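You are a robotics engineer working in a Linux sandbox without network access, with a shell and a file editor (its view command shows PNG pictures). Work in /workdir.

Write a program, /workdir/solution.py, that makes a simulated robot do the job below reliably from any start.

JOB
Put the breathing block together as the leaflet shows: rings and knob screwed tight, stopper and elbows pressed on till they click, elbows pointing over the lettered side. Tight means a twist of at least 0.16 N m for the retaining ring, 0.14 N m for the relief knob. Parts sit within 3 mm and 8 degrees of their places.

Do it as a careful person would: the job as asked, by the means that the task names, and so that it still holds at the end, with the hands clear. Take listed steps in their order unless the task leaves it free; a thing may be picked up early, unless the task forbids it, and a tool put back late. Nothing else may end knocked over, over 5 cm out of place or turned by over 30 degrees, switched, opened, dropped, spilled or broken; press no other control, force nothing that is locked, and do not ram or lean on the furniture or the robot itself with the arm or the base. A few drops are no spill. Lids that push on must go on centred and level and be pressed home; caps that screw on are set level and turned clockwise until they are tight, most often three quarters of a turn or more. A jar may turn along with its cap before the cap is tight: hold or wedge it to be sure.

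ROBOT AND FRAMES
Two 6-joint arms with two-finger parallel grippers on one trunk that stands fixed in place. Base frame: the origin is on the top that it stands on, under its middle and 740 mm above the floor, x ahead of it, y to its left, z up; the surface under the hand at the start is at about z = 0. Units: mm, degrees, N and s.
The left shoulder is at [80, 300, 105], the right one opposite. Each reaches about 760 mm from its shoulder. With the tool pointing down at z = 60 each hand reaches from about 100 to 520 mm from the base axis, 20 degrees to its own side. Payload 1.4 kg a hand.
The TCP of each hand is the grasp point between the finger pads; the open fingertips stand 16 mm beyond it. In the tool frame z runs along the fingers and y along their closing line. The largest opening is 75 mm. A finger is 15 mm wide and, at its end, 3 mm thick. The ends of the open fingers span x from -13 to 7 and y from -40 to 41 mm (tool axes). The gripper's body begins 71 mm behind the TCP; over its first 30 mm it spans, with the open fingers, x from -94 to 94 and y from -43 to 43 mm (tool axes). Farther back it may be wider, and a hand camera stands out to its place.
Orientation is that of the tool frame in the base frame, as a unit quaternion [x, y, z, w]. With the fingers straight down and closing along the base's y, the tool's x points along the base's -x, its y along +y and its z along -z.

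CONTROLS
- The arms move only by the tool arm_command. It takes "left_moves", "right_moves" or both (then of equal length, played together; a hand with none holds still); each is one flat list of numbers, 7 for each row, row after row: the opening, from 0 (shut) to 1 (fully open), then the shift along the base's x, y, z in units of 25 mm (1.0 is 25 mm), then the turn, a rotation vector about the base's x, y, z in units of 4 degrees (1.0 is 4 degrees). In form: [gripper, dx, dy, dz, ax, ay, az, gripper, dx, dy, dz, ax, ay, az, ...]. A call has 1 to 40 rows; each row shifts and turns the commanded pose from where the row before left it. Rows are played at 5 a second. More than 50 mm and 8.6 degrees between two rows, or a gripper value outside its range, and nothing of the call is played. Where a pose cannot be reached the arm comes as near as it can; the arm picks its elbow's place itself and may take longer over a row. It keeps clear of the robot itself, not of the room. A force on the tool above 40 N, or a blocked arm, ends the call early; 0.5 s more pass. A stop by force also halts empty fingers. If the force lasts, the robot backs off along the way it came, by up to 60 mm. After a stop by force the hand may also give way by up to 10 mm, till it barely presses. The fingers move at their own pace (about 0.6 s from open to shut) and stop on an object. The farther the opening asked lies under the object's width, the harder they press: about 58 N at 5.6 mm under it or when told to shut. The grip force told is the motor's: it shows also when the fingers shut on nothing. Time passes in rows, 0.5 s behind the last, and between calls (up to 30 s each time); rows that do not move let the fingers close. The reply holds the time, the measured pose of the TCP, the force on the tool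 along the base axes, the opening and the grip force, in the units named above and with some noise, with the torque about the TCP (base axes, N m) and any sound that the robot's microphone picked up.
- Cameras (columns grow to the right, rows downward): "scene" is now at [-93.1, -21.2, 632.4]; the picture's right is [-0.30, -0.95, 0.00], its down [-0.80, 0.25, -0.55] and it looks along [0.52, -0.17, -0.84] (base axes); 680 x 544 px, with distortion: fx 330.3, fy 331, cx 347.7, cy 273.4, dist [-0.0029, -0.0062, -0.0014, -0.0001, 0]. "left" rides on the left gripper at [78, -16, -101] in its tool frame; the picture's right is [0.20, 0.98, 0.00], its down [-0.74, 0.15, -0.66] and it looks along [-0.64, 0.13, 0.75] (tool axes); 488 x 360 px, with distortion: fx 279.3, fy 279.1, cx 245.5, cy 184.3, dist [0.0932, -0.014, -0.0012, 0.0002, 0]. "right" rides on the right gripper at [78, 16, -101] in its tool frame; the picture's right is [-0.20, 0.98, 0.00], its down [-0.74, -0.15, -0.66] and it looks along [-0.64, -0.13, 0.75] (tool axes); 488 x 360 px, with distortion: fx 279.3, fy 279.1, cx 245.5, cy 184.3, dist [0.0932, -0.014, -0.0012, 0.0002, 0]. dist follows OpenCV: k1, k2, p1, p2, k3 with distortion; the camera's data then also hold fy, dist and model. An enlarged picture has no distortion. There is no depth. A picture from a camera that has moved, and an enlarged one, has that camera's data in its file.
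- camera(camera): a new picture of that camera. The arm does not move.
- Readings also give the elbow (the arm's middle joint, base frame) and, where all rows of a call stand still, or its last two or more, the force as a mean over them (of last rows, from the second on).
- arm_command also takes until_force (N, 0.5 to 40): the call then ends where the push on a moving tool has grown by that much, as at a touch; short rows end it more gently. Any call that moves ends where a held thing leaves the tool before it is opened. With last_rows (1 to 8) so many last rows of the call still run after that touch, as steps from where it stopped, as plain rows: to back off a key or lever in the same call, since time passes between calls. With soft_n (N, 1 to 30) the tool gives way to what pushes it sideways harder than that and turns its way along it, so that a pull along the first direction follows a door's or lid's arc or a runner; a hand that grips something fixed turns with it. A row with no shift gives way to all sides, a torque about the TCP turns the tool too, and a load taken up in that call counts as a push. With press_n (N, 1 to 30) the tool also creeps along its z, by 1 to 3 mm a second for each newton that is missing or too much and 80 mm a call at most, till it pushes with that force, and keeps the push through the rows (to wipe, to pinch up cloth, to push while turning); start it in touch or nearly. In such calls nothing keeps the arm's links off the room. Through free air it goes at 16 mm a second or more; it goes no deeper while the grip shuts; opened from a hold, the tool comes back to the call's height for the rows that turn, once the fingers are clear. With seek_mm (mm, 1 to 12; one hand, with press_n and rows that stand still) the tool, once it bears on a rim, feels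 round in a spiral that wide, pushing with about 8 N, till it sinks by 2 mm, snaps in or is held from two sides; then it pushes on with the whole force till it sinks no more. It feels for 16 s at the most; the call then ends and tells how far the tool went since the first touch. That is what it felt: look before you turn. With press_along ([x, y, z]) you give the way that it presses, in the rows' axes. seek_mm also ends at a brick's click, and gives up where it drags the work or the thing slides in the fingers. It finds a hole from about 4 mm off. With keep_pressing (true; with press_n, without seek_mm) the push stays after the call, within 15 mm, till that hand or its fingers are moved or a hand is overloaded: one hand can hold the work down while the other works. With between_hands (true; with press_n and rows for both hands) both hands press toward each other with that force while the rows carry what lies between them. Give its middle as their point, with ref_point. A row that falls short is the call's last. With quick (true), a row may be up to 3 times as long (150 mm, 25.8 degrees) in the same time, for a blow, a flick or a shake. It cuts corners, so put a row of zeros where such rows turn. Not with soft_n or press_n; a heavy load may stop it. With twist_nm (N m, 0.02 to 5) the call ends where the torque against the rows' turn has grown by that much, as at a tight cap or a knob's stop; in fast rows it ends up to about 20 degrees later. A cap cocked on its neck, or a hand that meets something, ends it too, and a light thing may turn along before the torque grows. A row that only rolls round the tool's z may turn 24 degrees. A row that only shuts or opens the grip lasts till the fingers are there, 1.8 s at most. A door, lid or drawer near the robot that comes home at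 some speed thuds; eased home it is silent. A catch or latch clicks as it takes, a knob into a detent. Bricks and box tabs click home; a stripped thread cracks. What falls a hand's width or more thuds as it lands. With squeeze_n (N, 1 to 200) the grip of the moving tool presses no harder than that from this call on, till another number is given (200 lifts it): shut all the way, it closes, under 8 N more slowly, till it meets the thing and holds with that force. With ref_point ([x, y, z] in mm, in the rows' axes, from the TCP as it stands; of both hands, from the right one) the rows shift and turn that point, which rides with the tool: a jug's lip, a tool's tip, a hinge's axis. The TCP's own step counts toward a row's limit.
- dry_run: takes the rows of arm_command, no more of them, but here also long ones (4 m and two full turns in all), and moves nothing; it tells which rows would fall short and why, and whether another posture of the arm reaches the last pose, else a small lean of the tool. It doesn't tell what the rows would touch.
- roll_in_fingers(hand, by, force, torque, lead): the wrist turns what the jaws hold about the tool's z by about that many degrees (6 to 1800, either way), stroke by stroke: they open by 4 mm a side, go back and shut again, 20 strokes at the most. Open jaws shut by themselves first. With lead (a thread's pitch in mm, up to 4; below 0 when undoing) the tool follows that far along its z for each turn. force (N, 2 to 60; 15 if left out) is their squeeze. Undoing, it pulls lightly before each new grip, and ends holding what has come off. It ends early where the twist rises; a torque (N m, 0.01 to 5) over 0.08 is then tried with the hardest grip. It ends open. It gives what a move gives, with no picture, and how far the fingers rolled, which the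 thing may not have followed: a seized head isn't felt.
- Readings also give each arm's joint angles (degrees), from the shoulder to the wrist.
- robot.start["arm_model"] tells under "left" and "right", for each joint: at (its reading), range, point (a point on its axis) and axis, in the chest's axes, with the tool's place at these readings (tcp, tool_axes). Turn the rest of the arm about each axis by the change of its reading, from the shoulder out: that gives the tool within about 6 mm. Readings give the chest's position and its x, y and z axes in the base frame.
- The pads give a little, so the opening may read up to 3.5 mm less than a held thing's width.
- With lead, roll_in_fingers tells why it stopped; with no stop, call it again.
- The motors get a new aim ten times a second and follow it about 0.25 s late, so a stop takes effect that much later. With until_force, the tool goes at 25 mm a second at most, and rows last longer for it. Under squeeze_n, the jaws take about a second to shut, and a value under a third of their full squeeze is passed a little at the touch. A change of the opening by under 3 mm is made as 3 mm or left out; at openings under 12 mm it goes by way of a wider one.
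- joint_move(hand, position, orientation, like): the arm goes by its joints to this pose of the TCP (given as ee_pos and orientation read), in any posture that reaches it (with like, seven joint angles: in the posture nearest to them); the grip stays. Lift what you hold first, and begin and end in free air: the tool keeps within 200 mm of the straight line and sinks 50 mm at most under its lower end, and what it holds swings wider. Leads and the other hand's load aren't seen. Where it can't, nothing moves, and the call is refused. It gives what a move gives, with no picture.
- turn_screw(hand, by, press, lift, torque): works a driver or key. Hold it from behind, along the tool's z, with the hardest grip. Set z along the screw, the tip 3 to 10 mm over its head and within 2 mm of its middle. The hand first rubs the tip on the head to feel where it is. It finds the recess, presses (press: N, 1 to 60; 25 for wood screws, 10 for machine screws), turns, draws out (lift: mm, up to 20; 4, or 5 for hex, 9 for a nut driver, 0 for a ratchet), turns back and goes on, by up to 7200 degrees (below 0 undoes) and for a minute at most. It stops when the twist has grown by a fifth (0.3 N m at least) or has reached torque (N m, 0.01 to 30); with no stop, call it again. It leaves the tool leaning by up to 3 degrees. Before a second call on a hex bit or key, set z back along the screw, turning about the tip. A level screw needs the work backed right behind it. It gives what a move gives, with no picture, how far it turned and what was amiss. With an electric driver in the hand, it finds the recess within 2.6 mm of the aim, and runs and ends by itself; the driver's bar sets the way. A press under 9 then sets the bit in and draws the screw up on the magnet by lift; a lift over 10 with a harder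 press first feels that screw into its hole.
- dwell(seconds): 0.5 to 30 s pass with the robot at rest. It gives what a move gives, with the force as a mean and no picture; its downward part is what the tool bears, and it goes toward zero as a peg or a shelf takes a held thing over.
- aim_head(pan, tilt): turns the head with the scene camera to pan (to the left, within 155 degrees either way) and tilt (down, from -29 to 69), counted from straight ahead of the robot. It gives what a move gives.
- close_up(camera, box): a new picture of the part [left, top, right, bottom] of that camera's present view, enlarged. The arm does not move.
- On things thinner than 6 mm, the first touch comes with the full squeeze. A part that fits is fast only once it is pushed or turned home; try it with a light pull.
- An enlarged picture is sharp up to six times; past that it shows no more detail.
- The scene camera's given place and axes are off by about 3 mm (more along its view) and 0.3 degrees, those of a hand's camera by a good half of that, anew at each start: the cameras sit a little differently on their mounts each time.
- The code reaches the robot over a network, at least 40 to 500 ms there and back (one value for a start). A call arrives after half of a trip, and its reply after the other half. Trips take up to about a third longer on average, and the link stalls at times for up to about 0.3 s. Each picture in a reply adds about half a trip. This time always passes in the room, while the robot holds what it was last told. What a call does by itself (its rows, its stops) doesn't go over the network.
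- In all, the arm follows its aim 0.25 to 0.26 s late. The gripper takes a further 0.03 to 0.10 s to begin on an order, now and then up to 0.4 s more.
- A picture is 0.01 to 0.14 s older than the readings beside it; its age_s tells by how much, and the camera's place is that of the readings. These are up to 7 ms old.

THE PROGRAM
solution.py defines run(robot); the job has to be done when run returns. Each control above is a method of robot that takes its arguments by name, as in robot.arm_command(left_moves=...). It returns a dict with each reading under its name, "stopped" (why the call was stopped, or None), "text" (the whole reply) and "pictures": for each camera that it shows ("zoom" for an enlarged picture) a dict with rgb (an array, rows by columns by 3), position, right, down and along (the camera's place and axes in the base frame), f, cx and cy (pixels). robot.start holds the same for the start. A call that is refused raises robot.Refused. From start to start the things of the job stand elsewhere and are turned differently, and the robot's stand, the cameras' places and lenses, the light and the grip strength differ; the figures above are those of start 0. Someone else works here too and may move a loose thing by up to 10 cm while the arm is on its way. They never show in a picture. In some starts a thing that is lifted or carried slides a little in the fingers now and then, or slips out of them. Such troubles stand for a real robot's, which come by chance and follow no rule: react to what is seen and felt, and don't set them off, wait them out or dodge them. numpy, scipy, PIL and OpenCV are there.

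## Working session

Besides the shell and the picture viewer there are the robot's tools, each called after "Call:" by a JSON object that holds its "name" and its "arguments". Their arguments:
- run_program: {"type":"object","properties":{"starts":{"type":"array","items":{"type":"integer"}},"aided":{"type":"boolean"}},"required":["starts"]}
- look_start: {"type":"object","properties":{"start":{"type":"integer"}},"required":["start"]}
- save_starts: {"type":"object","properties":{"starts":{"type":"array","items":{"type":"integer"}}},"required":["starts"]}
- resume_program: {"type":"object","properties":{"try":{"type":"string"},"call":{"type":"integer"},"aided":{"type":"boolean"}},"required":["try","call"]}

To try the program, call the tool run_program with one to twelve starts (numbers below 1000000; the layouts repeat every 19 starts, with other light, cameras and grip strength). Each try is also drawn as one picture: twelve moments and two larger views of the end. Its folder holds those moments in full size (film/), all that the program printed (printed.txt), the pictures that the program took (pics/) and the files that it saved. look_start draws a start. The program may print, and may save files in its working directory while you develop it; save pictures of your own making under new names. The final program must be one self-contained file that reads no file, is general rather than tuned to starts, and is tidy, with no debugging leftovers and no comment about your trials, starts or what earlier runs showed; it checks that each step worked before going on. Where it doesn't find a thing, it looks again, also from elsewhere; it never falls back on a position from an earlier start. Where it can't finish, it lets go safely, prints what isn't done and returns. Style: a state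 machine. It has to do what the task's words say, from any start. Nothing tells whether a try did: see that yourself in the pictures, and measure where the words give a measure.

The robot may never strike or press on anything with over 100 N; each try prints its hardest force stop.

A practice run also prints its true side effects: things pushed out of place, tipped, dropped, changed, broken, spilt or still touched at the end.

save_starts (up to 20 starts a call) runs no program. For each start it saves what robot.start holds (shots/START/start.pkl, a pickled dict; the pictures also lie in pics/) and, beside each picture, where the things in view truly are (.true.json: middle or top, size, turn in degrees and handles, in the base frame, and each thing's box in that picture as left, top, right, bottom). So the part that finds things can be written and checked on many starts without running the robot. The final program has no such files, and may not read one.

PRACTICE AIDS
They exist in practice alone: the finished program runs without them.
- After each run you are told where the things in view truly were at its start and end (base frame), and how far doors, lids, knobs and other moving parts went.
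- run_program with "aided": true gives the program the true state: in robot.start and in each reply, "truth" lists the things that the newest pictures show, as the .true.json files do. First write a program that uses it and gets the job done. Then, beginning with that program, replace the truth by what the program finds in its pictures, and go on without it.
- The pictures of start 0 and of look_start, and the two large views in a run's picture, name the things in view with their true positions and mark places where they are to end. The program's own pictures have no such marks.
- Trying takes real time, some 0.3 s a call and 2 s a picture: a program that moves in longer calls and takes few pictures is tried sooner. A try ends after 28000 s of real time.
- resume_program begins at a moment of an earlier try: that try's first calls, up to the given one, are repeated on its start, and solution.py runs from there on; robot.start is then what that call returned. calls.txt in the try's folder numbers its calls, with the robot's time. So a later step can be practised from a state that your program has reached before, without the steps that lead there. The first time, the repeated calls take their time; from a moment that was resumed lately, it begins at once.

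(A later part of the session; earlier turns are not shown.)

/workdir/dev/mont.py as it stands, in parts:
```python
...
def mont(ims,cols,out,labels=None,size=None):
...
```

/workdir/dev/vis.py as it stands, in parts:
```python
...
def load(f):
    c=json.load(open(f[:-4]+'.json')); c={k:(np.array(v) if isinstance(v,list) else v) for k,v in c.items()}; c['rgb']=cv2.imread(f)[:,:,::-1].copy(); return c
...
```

```bash
cd /workdir; ls; ls dev tmp runs; cat dev/kin.py dev/ex.py dev/vis.py; cat solution.py
```

```text
dev
pics
runs
shots
solution.py
start0
tmp
dev:
__pycache__
ex.py
kin.py
mont.py
vis.py

runs:
002_start0
003_start4
004_start4
005_start4
005_start5
006_start2
007_start4

tmp:
D.pkl
G.pkl
G2.pkl
V.pkl
V2.pkl
ba.py
ba2.py
ba3.py
cal.py
cal2.py
cal3.py
fing.py
fing2.py
m.png
m2.png
ov.py
ov0.png
ov1.png
ov2.png
ov3.png
rect.py
import numpy as np
from scipy.spatial.transform import Rotation as Rot
def rv(v): return Rot.from_rotvec(np.radians(v)).as_matrix()
def logr(R): return np.degrees(Rot.from_matrix(R).as_rotvec())
IDX=[0,1,3,4,5,6]
class Kin:
    def __init__(s, start, hand):
        m=start['arm_model'][hand]
        c=np.array([0,0,105.0])
        s.q0=np.array(m['at'])[IDX]; s.P=np.array(m['point'])[IDX]+c
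        A=np.array(m['axis'])[IDX]; s.A=A/np.linalg.norm(A,axis=1)[:,None]
        s.p0=np.array(m['tcp'])+c
        U,_,V=np.linalg.svd(np.array(m['tool_axes']).T); s.R0=U@V
        s.lim=np.array(m['range'])[IDX]
    def fk(s,q,jac=False):
        R=np.eye(3); t=np.zeros(3); ax=[];pt=[]
        for i in range(6):
            a=R@s.A[i]; p=R@s.P[i]+t; ax.append(a); pt.append(p)
            Q=rv(a*(q[i]-s.q0[i])); R=Q@R; t=Q@(t-p)+p
        p=R@s.p0+t; R=R@s.R0
        if not jac: return p,R
        J=np.array([np.r_[np.cross(a,p-o)*np.pi/180,a] for a,o in zip(ax,pt)]).T
        return p,R,J
    def ik(s,p,R,q):
        q=np.array(q,float)
        for _ in range(30):
            a,B,J=s.fk(q,True); e=np.r_[p-a,logr(R@B.T)]
            if np.abs(e).max()<1e-4: break
            d=np.linalg.solve(J,e); q+=d*min(1,15/np.abs(d).max())
        return q
def pose(r,h): return np.array(r[h+'_ee_pos']),Rot.from_quat(r[h+'_orientation']).as_matrix()
def joints(r,h): return np.array(r[h+'_joint angles'])[IDX]
from kin import *
import pickle
np.set_printoptions(precision=2,suppress=True,linewidth=200)
DOWN=np.diag([-1.,1,-1])
def ori(yaw,tilt=0): return rv([0,0,yaw])@rv([0,-tilt,0])@DOWN
class Arm:
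    def __init__(s,robot,h):
        s.robot=robot; s.h=h; s.K=Kin(robot.start,h); s.r=robot.start
        s.p,s.R=pose(s.r,h); s.q=s.K.ik(s.p,s.R,joints(s.r,h)); s.g=1.0
    def ok(s,p,R,m=3):
        q=s.K.ik(np.array(p,float),R,s.q); a,B=s.K.fk(q)
        return np.linalg.norm(a-p)<0.1 and (q>s.K.lim[:,0]+m).all() and (q<s.K.lim[:,1]-m).all()
    def play(s,poses,**kw):
        rows=[]
        for p,R in poses:
            rows+=[s.g,*((p-s.p)/25),*(logr(R@s.R.T)/4)]; s.p,s.R=p,R; s.q=s.K.ik(p,R,s.q)
        s.r=s.robot.arm_command(**{s.h+'_moves':[float(x) for x in rows]},**kw)
        if s.r['stopped']: print('STOPPED',s.r['stopped'])
        return s.r
    def go(s,p,R=None,step=40,joint=False,hold=1,**kw):
        p=np.array(p,float); R=s.R if R is None else R
        w=logr(R@s.R.T)
        n=int(max(1,np.ceil(np.linalg.norm(p-s.p)/step),np.ceil(np.linalg.norm(w)/7.5)))
        if joint:
            q=s.K.ik(p,R,s.q); n=int(n*1.3)+1
            ps=[s.K.fk(s.q+(q-s.q)*k/n) for k in range(1,n+1)]
        else: ps=[(s.p+(p-s.p)*k/n,rv(w*k/n)@s.R) for k in range(1,n+1)]
        return s.play(ps+[ps[-1]]*hold,**kw)
    def grip(s,g,**kw):
        s.g=g; return s.play([(s.p,s.R)],**kw)
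def proj(c,P):
    P=np.asarray(P,float)-c['position']; z=P@c['along']
    return np.stack([c['cx']+c['f']*(P@c['right'])/z,c['cy']+c.get('fy',c['f'])*(P@c['down'])/z],-1)
def zoom(robot,cam,c,P,half):
    H,W=c['rgb'].shape[:2]; u,v=proj(c,P); hh=half*H/W
    u=min(max(u,half),W-half); v=min(max(v,hh),H-hh)
    return robot.close_up(camera=cam,box=[float(u-half),float(v-hh),float(u+half),float(v+hh)])['pictures']['zoom']
import numpy as np, cv2, json
from kin import rv, logr
def frame(R=None,p=(0,0,0)):
    T=np.eye(4); T[:3,3]=p
    if R is not None: T[:3,:3]=R
    return T
def inv(T): return frame(T[:3,:3].T,-T[:3,:3].T@T[:3,3])
def app(T,P): return np.asarray(P,float)@T[:3,:3].T+T[:3,3]
def load(f):
    c=json.load(open(f[:-4]+'.json')); c={k:(np.array(v) if isinstance(v,list) else v) for k,v in c.items()}; c['rgb']=cv2.imread(f)[:,:,::-1].copy(); return c
class View:
    def __init__(s,pic,blur=0.8):
        s.rgb=pic['rgb']; s.h,s.w=s.rgb.shape[:2]
        U,_,V=np.linalg.svd(np.array([pic['right'],pic['down'],pic['along']]).T)
        s.T=frame(U@V,pic['position'])
        s.f=np.array([pic['f'],pic.get('fy',pic['f'])]); s.c=np.array([pic['cx'],pic['cy']])
        s.dist=np.array(pic.get('dist',np.zeros(5)),float)
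        im=cv2.GaussianBlur(s.rgb.astype(np.float32),(0,0),blur)
        s.gx=cv2.Scharr(im,-1,1,0)/32; s.gy=cv2.Scharr(im,-1,0,1)/32; s.im=im
    def pix(s,X):
        z=np.maximum(X[...,2],1e-3); x=np.clip(X[...,0]/z,-1.5,1.5); y=np.clip(X[...,1]/z,-1.5,1.5)
        k1,k2,p1,p2,k3=s.dist; r=x*x+y*y; k=1+r*(k1+r*(k2+r*k3))
        return np.stack([x*k+2*p1*x*y+p2*(r+2*x*x),y*k+p1*(r+2*y*y)+2*p2*x*y],-1)*s.f+s.c
    def candidates(s,uv,n,reach,K=5):
        d=np.arange(-reach-1,reach+1.01,0.5,dtype=np.float32)
        mx=(uv[:,0,None]+n[:,0,None]*d).astype(np.float32); my=(uv[:,1,None]+n[:,1,None]*d).astype(np.float32)
        gx=cv2.remap(s.gx,mx,my,cv2.INTER_CUBIC); gy=cv2.remap(s.gy,mx,my,cv2.INTER_CUBIC)
        nx=n[:,0,None,None].astype(np.float32); ny=n[:,1,None,None].astype(np.float32)
        gn=np.sqrt(((gx*nx+gy*ny)**2).mean(-1)); gt=np.sqrt(((gy*nx-gx*ny)**2).mean(-1))
        a,b,c=gn[:,:-2],gn[:,1:-1],gn[:,2:]
        g=np.maximum(b-1.5*gt[:,1:-1]-0.5,0)
        w=np.where((b>a)&(b>=c),g/(g+3),0)
        pos=d[1:-1]+0.25*(a-c)/np.minimum(a-2*b+c,-1e-6)
        o=np.argsort(-w,1)[:,:K]
        return np.take_along_axis(pos,o,1),np.take_along_axis(w,o,1)
def blocked(prof,P,C):
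    """rays from points P to C, both in the solid's frame"""
    D=C-P; L=np.linalg.norm(D,axis=1)[:,None]
    r0,z0=prof[:-1,0],prof[:-1,1]; dr=np.diff(prof[:,0]); dz=np.diff(prof[:,1]); dz=np.where(np.abs(dz)<1e-3,1e-3,dz); k=dr/dz
    u=r0+k*(P[:,2,None]-z0); v=k*D[:,2,None]
    a=(D[:,:2]**2).sum(1)[:,None]-v*v; b=(P[:,:2]*D[:,:2]).sum(1)[:,None]-u*v; c=(P[:,:2]**2).sum(1)[:,None]-u*u
    q=b*b-a*c; ok=q>0; q=np.sqrt(np.where(ok,q,0)); hit=np.zeros(len(P),bool)
    for t in ((-b+q)/a,(-b-q)/a):
        f=(P[:,2,None]+t*D[:,2,None]-z0)/dz
        hit|=(ok&(t*L>0.35)&(t<1)&(f>=0)&(f<=1)).any(1)
    return hit
def outline(prof,C,n,sil=True):
    """edge points and tangents of a solid of revolution; prof rows: r,z,marked. n: points a mm or fixed list"""
    P=[];Tn=[];ID=[]
    for i,(r,z,m) in enumerate(prof):
        if m>0 and r>0:
            a=np.linspace(0,2*np.pi,n[i] if hasattr(n,'__len__') else max(8,int(2*np.pi*r*n)),endpoint=False)+i
            P.append(np.c_[r*np.cos(a),r*np.sin(a),z+0*a]); Tn.append(np.c_[-np.sin(a),np.cos(a),0*a]); ID.append(np.full(len(a),i))
    rho=np.hypot(C[0],C[1]); phi=np.arctan2(C[1],C[0])
    for i in range(len(prof)-1):
        (r0,z0,_),(r1,z1,_)=prof[i],prof[i+1]
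        if z1-z0<3 or not sil: continue
        k=(r1-r0)/(z1-z0); c=(r0+k*(C[2]-z0))/rho
        if abs(c)>=1: continue
        m=6 if hasattr(n,'__len__') else max(2,int((z1-z0)*n)); f=(np.arange(m)+.5)/m
        for a in (phi+np.arccos(c),phi-np.arccos(c)):
            r=r0+(r1-r0)*f
            P.append(np.c_[r*np.cos(a),r*np.sin(a),z0+(z1-z0)*f]); Tn.append(np.tile([k*np.cos(a),k*np.sin(a),1],(m,1))); ID.append(np.full(m,100+i))
    return np.vstack(P),np.vstack(Tn),np.concatenate(ID)
def normals(view,X,Tn):
    uv=view.pix(X); t=view.pix(X+0.05*Tn)-uv; t/=np.linalg.norm(t,axis=1)[:,None]+1e-12
    return uv,np.c_[t[:,1],-t[:,0]]
def draw(view,uv,col=(0,0,255),im=None,k=2):
    if im is None: im=cv2.resize(view.rgb[:,:,::-1],None,fx=k,fy=k,interpolation=cv2.INTER_CUBIC)
    for u,v in uv:
        x,y=int(round((u+.5)*k-.5)),int(round((v+.5)*k-.5))
        if 0<=x<im.shape[1] and 0<=y<im.shape[0]: cv2.circle(im,(x,y),1,col,-1)
    return im
def channels(v,spread=1.5,bins=8):
    xx=(v.gx*v.gx).mean(-1); yy=(v.gy*v.gy).mean(-1); xy=(v.gx*v.gy).mean(-1)
    g=np.sqrt(xx+yy); s=np.maximum(g-1,0); s=s/(s+4); a=np.arctan2(2*xy,xx-yy)
    out=[]
    for k in range(bins):
        c=np.cos(a-2*np.pi*k/bins)
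        out.append(cv2.GaussianBlur((s*(np.maximum(c,0)**2-0.25)).astype(np.float32),(0,0),spread))
    return out
def shifts(ch,uv,n,rad):
    b=np.round(np.arctan2(n[:,1],n[:,0])/np.pi*len(ch)).astype(int)%len(ch)
    pad=[np.pad(c,rad) for c in ch]; S=np.zeros((2*rad+1,)*2,np.float32)
    for (x,y),k in zip(np.round(uv).astype(int),b): S+=pad[k][y:y+2*rad+1,x:x+2*rad+1]
    return S/len(uv)
import sys; sys.path.insert(0,'/workdir/dev')
from ex import *
def run(robot):
    sc=robot.start['pictures']['scene']
    log={'start':robot.start,'views':[]}
    h='left'; A=Arm(robot,h)
    # tool held so that the scene camera sees it square on from the side, from behind and from the front
    cam=np.array(sc['position'])
    for p,yaw,tilt,g in (([230,60,130],60,0,1),([230,60,130],60,0,0),([230,60,130],-50,0,0),([230,60,130],-50,0,1),([230,60,130],-140,0,1),([330,0,230],-50,75,1),([330,0,230],-50,75,0),([330,0,230],0,75,0.3),([330,0,230],-100,75,0.3)):
        R=ori(yaw,tilt); A.g=g
        if not A.ok(np.array(p,float),R): print('no',p,yaw,tilt); continue
        r=A.go(p,R,joint=True,hold=4)
        z=zoom(robot,'scene',sc,np.array(p)+R@[0,0,-60],75)
        c=robot.camera(camera=h)['pictures'][h]
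        log['views'].append((r,z,c))
    pickle.dump(log,open('log.pkl','wb'))
```

View /workdir/start0/pics/000_scene.png

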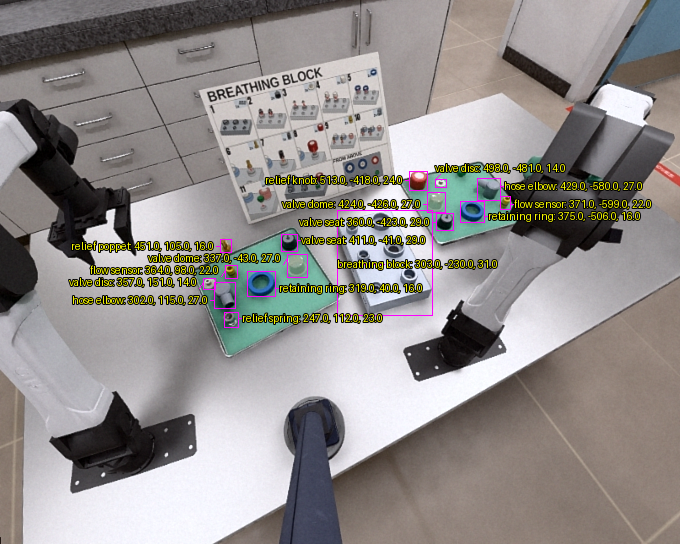

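```bash
cd /workdir; cat tmp/ba.py; echo ------; cat tmp/cal3.py; echo -----; cat dev/mont.py; ls pics runs/006_start2 runs/006_start2/pics runs/002_start0/pics | head -150; nproc
```

```text
import sys; sys.path.insert(0,'dev')
from ex import *
from vis import *
from mont import mont
import glob
G=dict(x=80,yv=30,ys=-42,xr=80,yr=30,xo=80,yo=-42,
 Vo=23.5,Vi=19.3,Vh=56,Vd=12,Vc=.8,Vk=1, Ro=18,Ri=11.3,Rh=62,Rd=7,Rc=.8,Rk=1, So=13.2,Si=9.4,Sh=56,Sd=6,Sc=.8,Sk=1, Oo=13,Oi=8.2,Oh=52,Od=6,Oc=.8,Ok=1,top=40,fl=40.3)
def ports(G):
    def pr(n):
        o,i,h,d,c,k=[G[n+x] for x in 'oihdck']
        return np.array([[o,G['top'],1],[o,h-c,1],[o-c,h,1],[i+k,h,1],[i,h-k,1],[i,G['top'],0],[d,G['fl'],1],[0,G['fl'],0]])
    return [((-G['x'],G['yv'],0),pr('V')),((0,G['yv'],0),pr('V')),((G['xr'],G['yr'],0),pr('R')),((-G['x'],G['ys'],0),pr('S')),((0,G['ys'],0),pr('S')),((G['xo'],G['yo'],0),pr('O'))]
def model(G,C,vis=None):
    P=[];T=[];I=[]
    ps=ports(G)
    for k,(o,pr) in enumerate(ps):
        p,t,i=outline(pr,C-o,[40]*8); P.append(p+o);T.append(t);I.append(i+1000*k)
    P,T,I=np.vstack(P),np.vstack(T),np.concatenate(I)
    if vis is None:
        vis=np.ones(len(P),bool)
        for o,pr in ps: vis&=~blocked(pr,P-o,C-o)
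    return P,T,I,vis
def fit(v,M,G,reach,fm):
    # M: block -> camera
    for rch,sig in [(reach,3),(8,2),(4,1),(3,.7)]:
        C=inv(M)[:3,3]; P,T,I,vis=model(G,C)
        X=app(M,P); uv,n=normals(v,X,T@M[:3,:3].T)
        vis&=(uv>3).all(1)&(uv<[v.w-4,v.h-4]).all(1)
        if fm is not None: vis[vis]&=~fm[uv[vis,1].astype(int),uv[vis,0].astype(int)]
        X,uv,n=X[vis],uv[vis],n[vis]; c=X.mean(0)
        d,w=v.candidates(uv,n,rch,K=10 if rch>10 else 4)
        J=np.stack([((v.pix(X+e*.01)-uv)*n).sum(1)/.01 for e in np.eye(3)]+[((v.pix(X+np.cross(e,X-c)*np.radians(.01))-uv)*n).sum(1)/.01 for e in np.eye(3)],1)
        starts=[np.zeros(6)]
        if rch>10:
            g=np.arange(-rch,rch+1,2.)*c[2]/v.f[0]; S=np.array([(a,b,0,0,0,0) for a in g for b in g])
            sc=np.array([(w*np.exp(-(d-(J@x)[:,None])**2/8)).max(1).sum() for x in S]); starts=S[np.argsort(-sc)[:25]]
        best=None
        for x in starts:
            for s in [sig]*6+[sig*.6]*6+[min(sig*.6,1)]*4:
                e=d-(J@x)[:,None]; k=w*np.exp(-e**2/(2*s*s)); j=k.argmax(1); r=np.arange(len(j)); e,k=e[r,j],k[r,j]
                x=x+np.linalg.solve(J.T@(J*k[:,None])+np.eye(6)*.3,J.T@(k*e))
            if best is None or k.sum()>best[0]: best=(k.sum(),x,e,k,d[r,j])
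        x=best[1]; R=rv(x[3:]); M=frame(R,c-R@c+x[:3])@M
    return M,best[0]/len(uv),vis,uv+n*best[4][:,None],n,best[3]
if __name__=='__main__':
    V=[]
    for run in ('runs/005_start4','runs/005_start5'):
        L=pickle.load(open(run+'/log.pkl','rb')); t=L['start']['truth'][0]; B=frame(rv([0,0,t['yaw']]),[*t['centre'][:2],0])
        fm={}
        for h in ('left','right'):
            m=np.median([c['rgb'].max(2) for hh,r,c,q in L['views'] if hh==h],0)<60
            fm[h]=cv2.dilate(m.astype(np.uint8),np.ones((7,7)))>0
        v=View(L['scene'][0]); V.append(dict(run=run,h='scene',v=v,M=inv(v.T)@B,fm=None,B=B))
        for h,r,c,q in L['views']:
            v=View(c); V.append(dict(run=run,h=h,v=v,M=inv(v.T)@B,fm=fm[h],r=r,B=B,q=q))
    ims=[]
    for d in V:
        d['M'],s,vis,uv,n,k=fit(d['v'],d['M'],G,36,d['fm']); d['s']=s
        E=d['B']@inv(d['M']); print(d['h'],round(s,2),E[:3,3]-d['v'].T[:3,3],logr(E[:3,:3]@d['v'].T[:3,:3].T))
        ims.append(draw(d['v'],d['v'].pix(app(d['M'],model(G,inv(d['M'])[:3,3])[0][vis]))))
    mont([ims[i] for i in (0,1,4,20)],2,'tmp/m.png',size=(720,976))
    pickle.dump(V,open('tmp/V.pkl','wb'))
------
import sys,os; sys.path[:0]=['dev','tmp']
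from ex import *
from vis import *
from scipy.optimize import least_squares
D=pickle.load(open('tmp/D.pkl','rb'))
for key,(K,Mt,B,out) in D.items():
  print(key)
  qm=np.mean([o[0] for o in out],0)
  for use in ('l','lb','t','tb','ltb'):
    def res(x,full=False):
        Bm=frame(None,[x[12],x[13],0]+B[:3,3])@frame(rv([0,0,x[14]])@B[:3,:3]); e=[]
        if 't' in use: Bm=frame(None,K.P[0])@frame(rv([x[27],x[28],0]),x[29:32])@frame(None,-K.P[0])@Bm
        for q,E,qc in out:
            qq=q+x[:6]+('l' in use)*x[15:21]*(q-qm)/57.3+('b' in use)*x[21:27]*np.tanh((qc-q)/np.array([.1,.2,.2,.3,.3,.3]))
            p,R=K.fk(qq); T=frame(R,p)@frame(rv(x[9:12]),x[6:9]); Tm=Bm@E@inv(Mt)
            e.append(np.r_[Tm[:3,3]-T[:3,3],logr(Tm[:3,:3]@T[:3,:3].T)])
        e=np.array(e)
        if full: return e
        return np.r_[(e/[.2,.2,.2,.1,.1,.1]).ravel(),x[:6]/2,x[6:9]/3,x[9:12]/3,x[12:14]/.3,x[14]/.3,x[15:21]/2,x[21:27]/.5,x[27:29]/1,x[29:32]/3]
    x=least_squares(res,np.zeros(32)).x; e=res(x,True)
    print(' ',use,'rms',e.std(0),'off',x[:6],'mount',x[6:12],'B',x[12:15],'l',x[15:21] if 'l' in use else '','b',x[21:27] if 'b' in use else '', x[27:] if 't' in use else '')
-----
import sys,cv2,numpy as np,os
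def mont(ims,cols,out,labels=None,size=None):
    ims=[cv2.imread(i) if isinstance(i,str) else i for i in ims]
    H,W=size or ims[0].shape[:2]
    g=[]
    for k,i in enumerate(ims):
        s=min(H/i.shape[0],W/i.shape[1]); j=cv2.resize(i,None,fx=s,fy=s,interpolation=cv2.INTER_AREA if s<1 else cv2.INTER_CUBIC) if s!=1 else i
        c=np.zeros((H,W,3),np.uint8); c[:j.shape[0],:j.shape[1]]=j[:H,:W]
        if labels: cv2.putText(c,str(labels[k]),(4,16),0,0.5,(0,0,255),1,cv2.LINE_AA)
        g.append(c)
    while len(g)%cols: g.append(np.zeros((H,W,3),np.uint8))
    cv2.imwrite(out,np.vstack([np.hstack(g[k:k+cols]) for k in range(0,len(g),cols)]))
if __name__=='__main__':
    f=sys.argv[3:]; mont(f,int(sys.argv[2]),sys.argv[1],[os.path.basename(x) for x in f])
pics:

runs/002_start0/pics:
000_left.json
000_left.png
000_right.json
000_right.png
000_scene.json
000_scene.png
001_zoom.json
001_zoom.png
002_zoom.json
002_zoom.png
003_zoom.json
003_zoom.png
004_zoom.json
004_zoom.png
005_zoom.json
005_zoom.png
006_zoom.json
006_zoom.png
007_zoom.json
007_zoom.png
008_zoom.json
008_zoom.png

runs/006_start2:
calls.txt
film
film.png
log.pkl
pics
printed.txt
solution.py

runs/006_start2/pics:
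000_left.json
000_left.png
000_right.json
000_right.png
000_scene.json
000_scene.png
002_left.json
002_left.png
003_zoom.json
003_zoom.png
005_left.json
005_left.png
006_zoom.json
006_zoom.png
009_left.json
009_left.png
010_zoom.json
010_zoom.png
012_left.json
012_left.png
013_zoom.json
013_zoom.png
015_left.json
015_left.png
016_zoom.json
016_zoom.png
019_left.json
019_left.png
020_zoom.json
020_zoom.png
022_left.json
022_left.png
023_zoom.json
023_zoom.png
025_left.json
025_left.png
026_zoom.json
026_zoom.png
029_left.json
029_left.png
030_zoom.json
030_zoom.png
032_left.json
032_left.png
033_zoom.json
033_zoom.png
035_left.json
035_left.png
036_zoom.json
036_zoom.png
039_left.json
039_left.png
040_zoom.json
040_zoom.png
042_left.json
042_left.png
043_zoom.json
043_zoom.png
045_left.json
045_left.png
046_zoom.json
046_zoom.png
049_left.json
049_left.png
050_zoom.json
050_zoom.png
052_left.json
052_left.png
053_zoom.json
053_zoom.png
055_right.json
055_right.png
056_zoom.json
056_zoom.png
059_right.json
059_right.png
060_zoom.json
060_zoom.png
062_right.json
062_right.png
063_zoom.json
063_zoom.png
065_right.json
065_right.png
066_zoom.json
066_zoom.png
069_left.json
069_left.png
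070_zoom.json
070_zoom.png
072_left.json
072_left.png
073_zoom.json
073_zoom.png
075_right.json
075_right.png
076_zoom.json
076_zoom.png
079_right.json
079_right.png
080_zoom.json
080_zoom.png
2
```

```bash
cd /workdir; python3 -c "
import pickle,numpy as np
L=pickle.load(open('runs/006_start2/log.pkl','rb'))
print(L.keys())
for i,v in enumerate(L['views']):
    print(i,v[0]['name'],v[0]['centre'],v[0]['size'],v[0]['yaw'],v[1],np.round(v[3]['position']),np.round(v[3]['along'],2),round(v[4]['f']))
for t in L['start']['truth']: print(t)
"
```

```text
dict_keys(['start', 'views', 'scene'])
0 valve seat [285.0, 139.0, 29.0] [37.0, 37.0, 41.0] 172.0 left [182. 190. 196.] [ 0.6  -0.26 -0.76] 979
1 valve seat [285.0, 139.0, 29.0] [37.0, 37.0, 41.0] 172.0 left [127. 229. 156.] [ 0.79 -0.39 -0.47] 980
2 valve disc [420.0, 327.0, 14.0] [27.0, 27.0, 12.0] -82.0 left [309. 303. 180.] [ 0.64  0.18 -0.75] 980
3 valve disc [420.0, 327.0, 14.0] [27.0, 27.0, 12.0] -82.0 left [240. 297. 141.] [ 0.86  0.2  -0.47] 979
4 valve dome [403.0, 105.0, 27.0] [45.0, 45.0, 37.0] -50.0 left [299. 145. 194.] [ 0.63 -0.2  -0.75] 980
5 valve dome [403.0, 105.0, 27.0] [45.0, 45.0, 37.0] -50.0 left [236. 180. 153.] [ 0.83 -0.31 -0.47] 979
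6 flow sensor [294.0, 194.0, 22.0] [18.0, 18.0, 28.0] -33.0 left [187. 223. 189.] [ 0.64 -0.15 -0.75] 980
7 flow sensor [294.0, 194.0, 22.0] [18.0, 18.0, 28.0] -33.0 left [121. 253. 150.] [ 0.85 -0.23 -0.47] 980
8 relief poppet [435.0, 268.0, 24.0] [21.0, 21.0, 32.0] -108.0 left [324. 261. 190.] [ 0.66  0.07 -0.75] 980
9 relief poppet [435.0, 268.0, 24.0] [21.0, 21.0, 32.0] -108.0 left [252. 268. 151.] [ 0.88  0.05 -0.47] 980
10 relief spring [347.0, 95.0, 23.0] [20.0, 20.0, 30.0] -65.0 left [245. 145. 189.] [ 0.61 -0.27 -0.75] 979
11 relief spring [347.0, 95.0, 23.0] [20.0, 20.0, 30.0] -65.0 left [190. 186. 149.] [ 0.79 -0.39 -0.47] 980
12 retaining ring [358.0, 205.0, 16.0] [56.0, 56.0, 16.0] 39.0 left [247. 224. 183.] [ 0.66 -0.08 -0.75] 980
13 retaining ring [358.0, 205.0, 16.0] [56.0, 56.0, 16.0] 39.0 left [180. 245. 142.] [ 0.87 -0.14 -0.47] 980
14 hose elbow [313.0, 307.0, 27.0] [34.0, 56.0, 38.0] -7.0 left [202. 288. 193.] [ 0.65  0.15 -0.75] 979
15 hose elbow [313.0, 307.0, 27.0] [34.0, 56.0, 38.0] -7.0 left [132. 287. 154.] [ 0.87  0.15 -0.47] 980
16 relief knob [445.0, -346.0, 24.0] [44.0, 44.0, 32.0] 155.0 right [ 335. -314.  193.] [ 0.62 -0.21 -0.76] 979
17 relief knob [445.0, -346.0, 24.0] [44.0, 44.0, 32.0] 155.0 right [ 267. -306.  152.] [ 0.85 -0.24 -0.47] 980
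18 port stopper [455.0, -402.0, 19.0] [26.0, 26.0, 21.0] -84.0 right [ 351. -358.  186.] [ 0.59 -0.29 -0.75] 980
19 port stopper [455.0, -402.0, 19.0] [26.0, 26.0, 21.0] -84.0 right [ 283. -340.  146.] [ 0.81 -0.35 -0.47] 980
20 block valve tray [341.0, 209.0, 7.0] [260.0, 240.0, 14.0] -86.0 left [230. 227. 174.] [ 0.66 -0.07 -0.75] 980
21 block valve tray [341.0, 209.0, 7.0] [260.0, 240.0, 14.0] -86.0 left [162. 248. 135.] [ 0.87 -0.13 -0.47] 980Traceback (most recent call last):
  File "<string>", line 6, in <module>
    print(i,v[0]['name'],v[0]['centre'],v[0]['size'],v[0]['yaw'],v[1],np.round(v[3]['position']),np.round(v[3]['along'],2),round(v[4]['f']))
                                        ~~~~^^^^^^^^
KeyError: 'size'
```

```bash
cd /workdir; python3 -c "
import sys; sys.path.insert(0,'dev')
import pickle,numpy as np,cv2
from mont import mont
L=pickle.load(open('runs/006_start2/log.pkl','rb'))
V=L['views']
for i,v in enumerate(V[20:]): print(i+20,v[0],v[1])
mont([V[i][4]['rgb'][:,:,::-1] for i in range(0,12)],4,'tmp/m.png')
mont([V[i][4]['rgb'][:,:,::-1] for i in range(12,20)],4,'tmp/m2.png')
"; cat runs/006_start2/solution.py
```

```text
20 {'name': 'block valve tray', 'centre': [341.0, 209.0, 7.0], 'size': [260.0, 240.0, 14.0], 'yaw': -86.0, 'tilt': 0, 'foot_top_z': [0.0, 14.0]} left
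21 {'name': 'block valve tray', 'centre': [341.0, 209.0, 7.0], 'size': [260.0, 240.0, 14.0], 'yaw': -86.0, 'tilt': 0, 'foot_top_z': [0.0, 14.0]} left
22 {'name': 'stopper', 'centre': [455, -402, 20]} right
23 {'name': 'stopper', 'centre': [455, -402, 20]} right
import sys; sys.path.insert(0,'/workdir/dev')
from ex import *
def run(robot):
    T=robot.start['truth']; sc=robot.start['pictures']['scene']
    log={'start':robot.start,'views':[],'scene':[]}
    T=T+[dict(name='stopper',centre=[455,-402,20])]
    done=set()
    arms={h:Arm(robot,h) for h in ('left','right')}
    for t in T[1:]:
        if t['name'] in done or t['name']=='tray': continue
        done.add(t['name']); B=np.array(t['centre'],float)
        h='left' if B[1]>0 else 'right'; A=arms[h]; base=A.K.P[0]
        az=np.degrees(np.arctan2(B[1]-base[1],B[0]-base[0]))
        for tilt,dist in ((0,75),(22,95)):
            R=ori(az,tilt); al=R@np.array([-.45,0,.89])
            p=B-al*dist
            if not A.ok(p,R): print('no',t['name'],tilt); continue
            r=A.go(p,R,joint=True,hold=1)
            c=robot.camera(camera=h)['pictures'][h]
            z=zoom(robot,h,c,B,70)
            log['views'].append((t,h,r,c,z))
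    pickle.dump(log,open('log.pkl','wb'))
```

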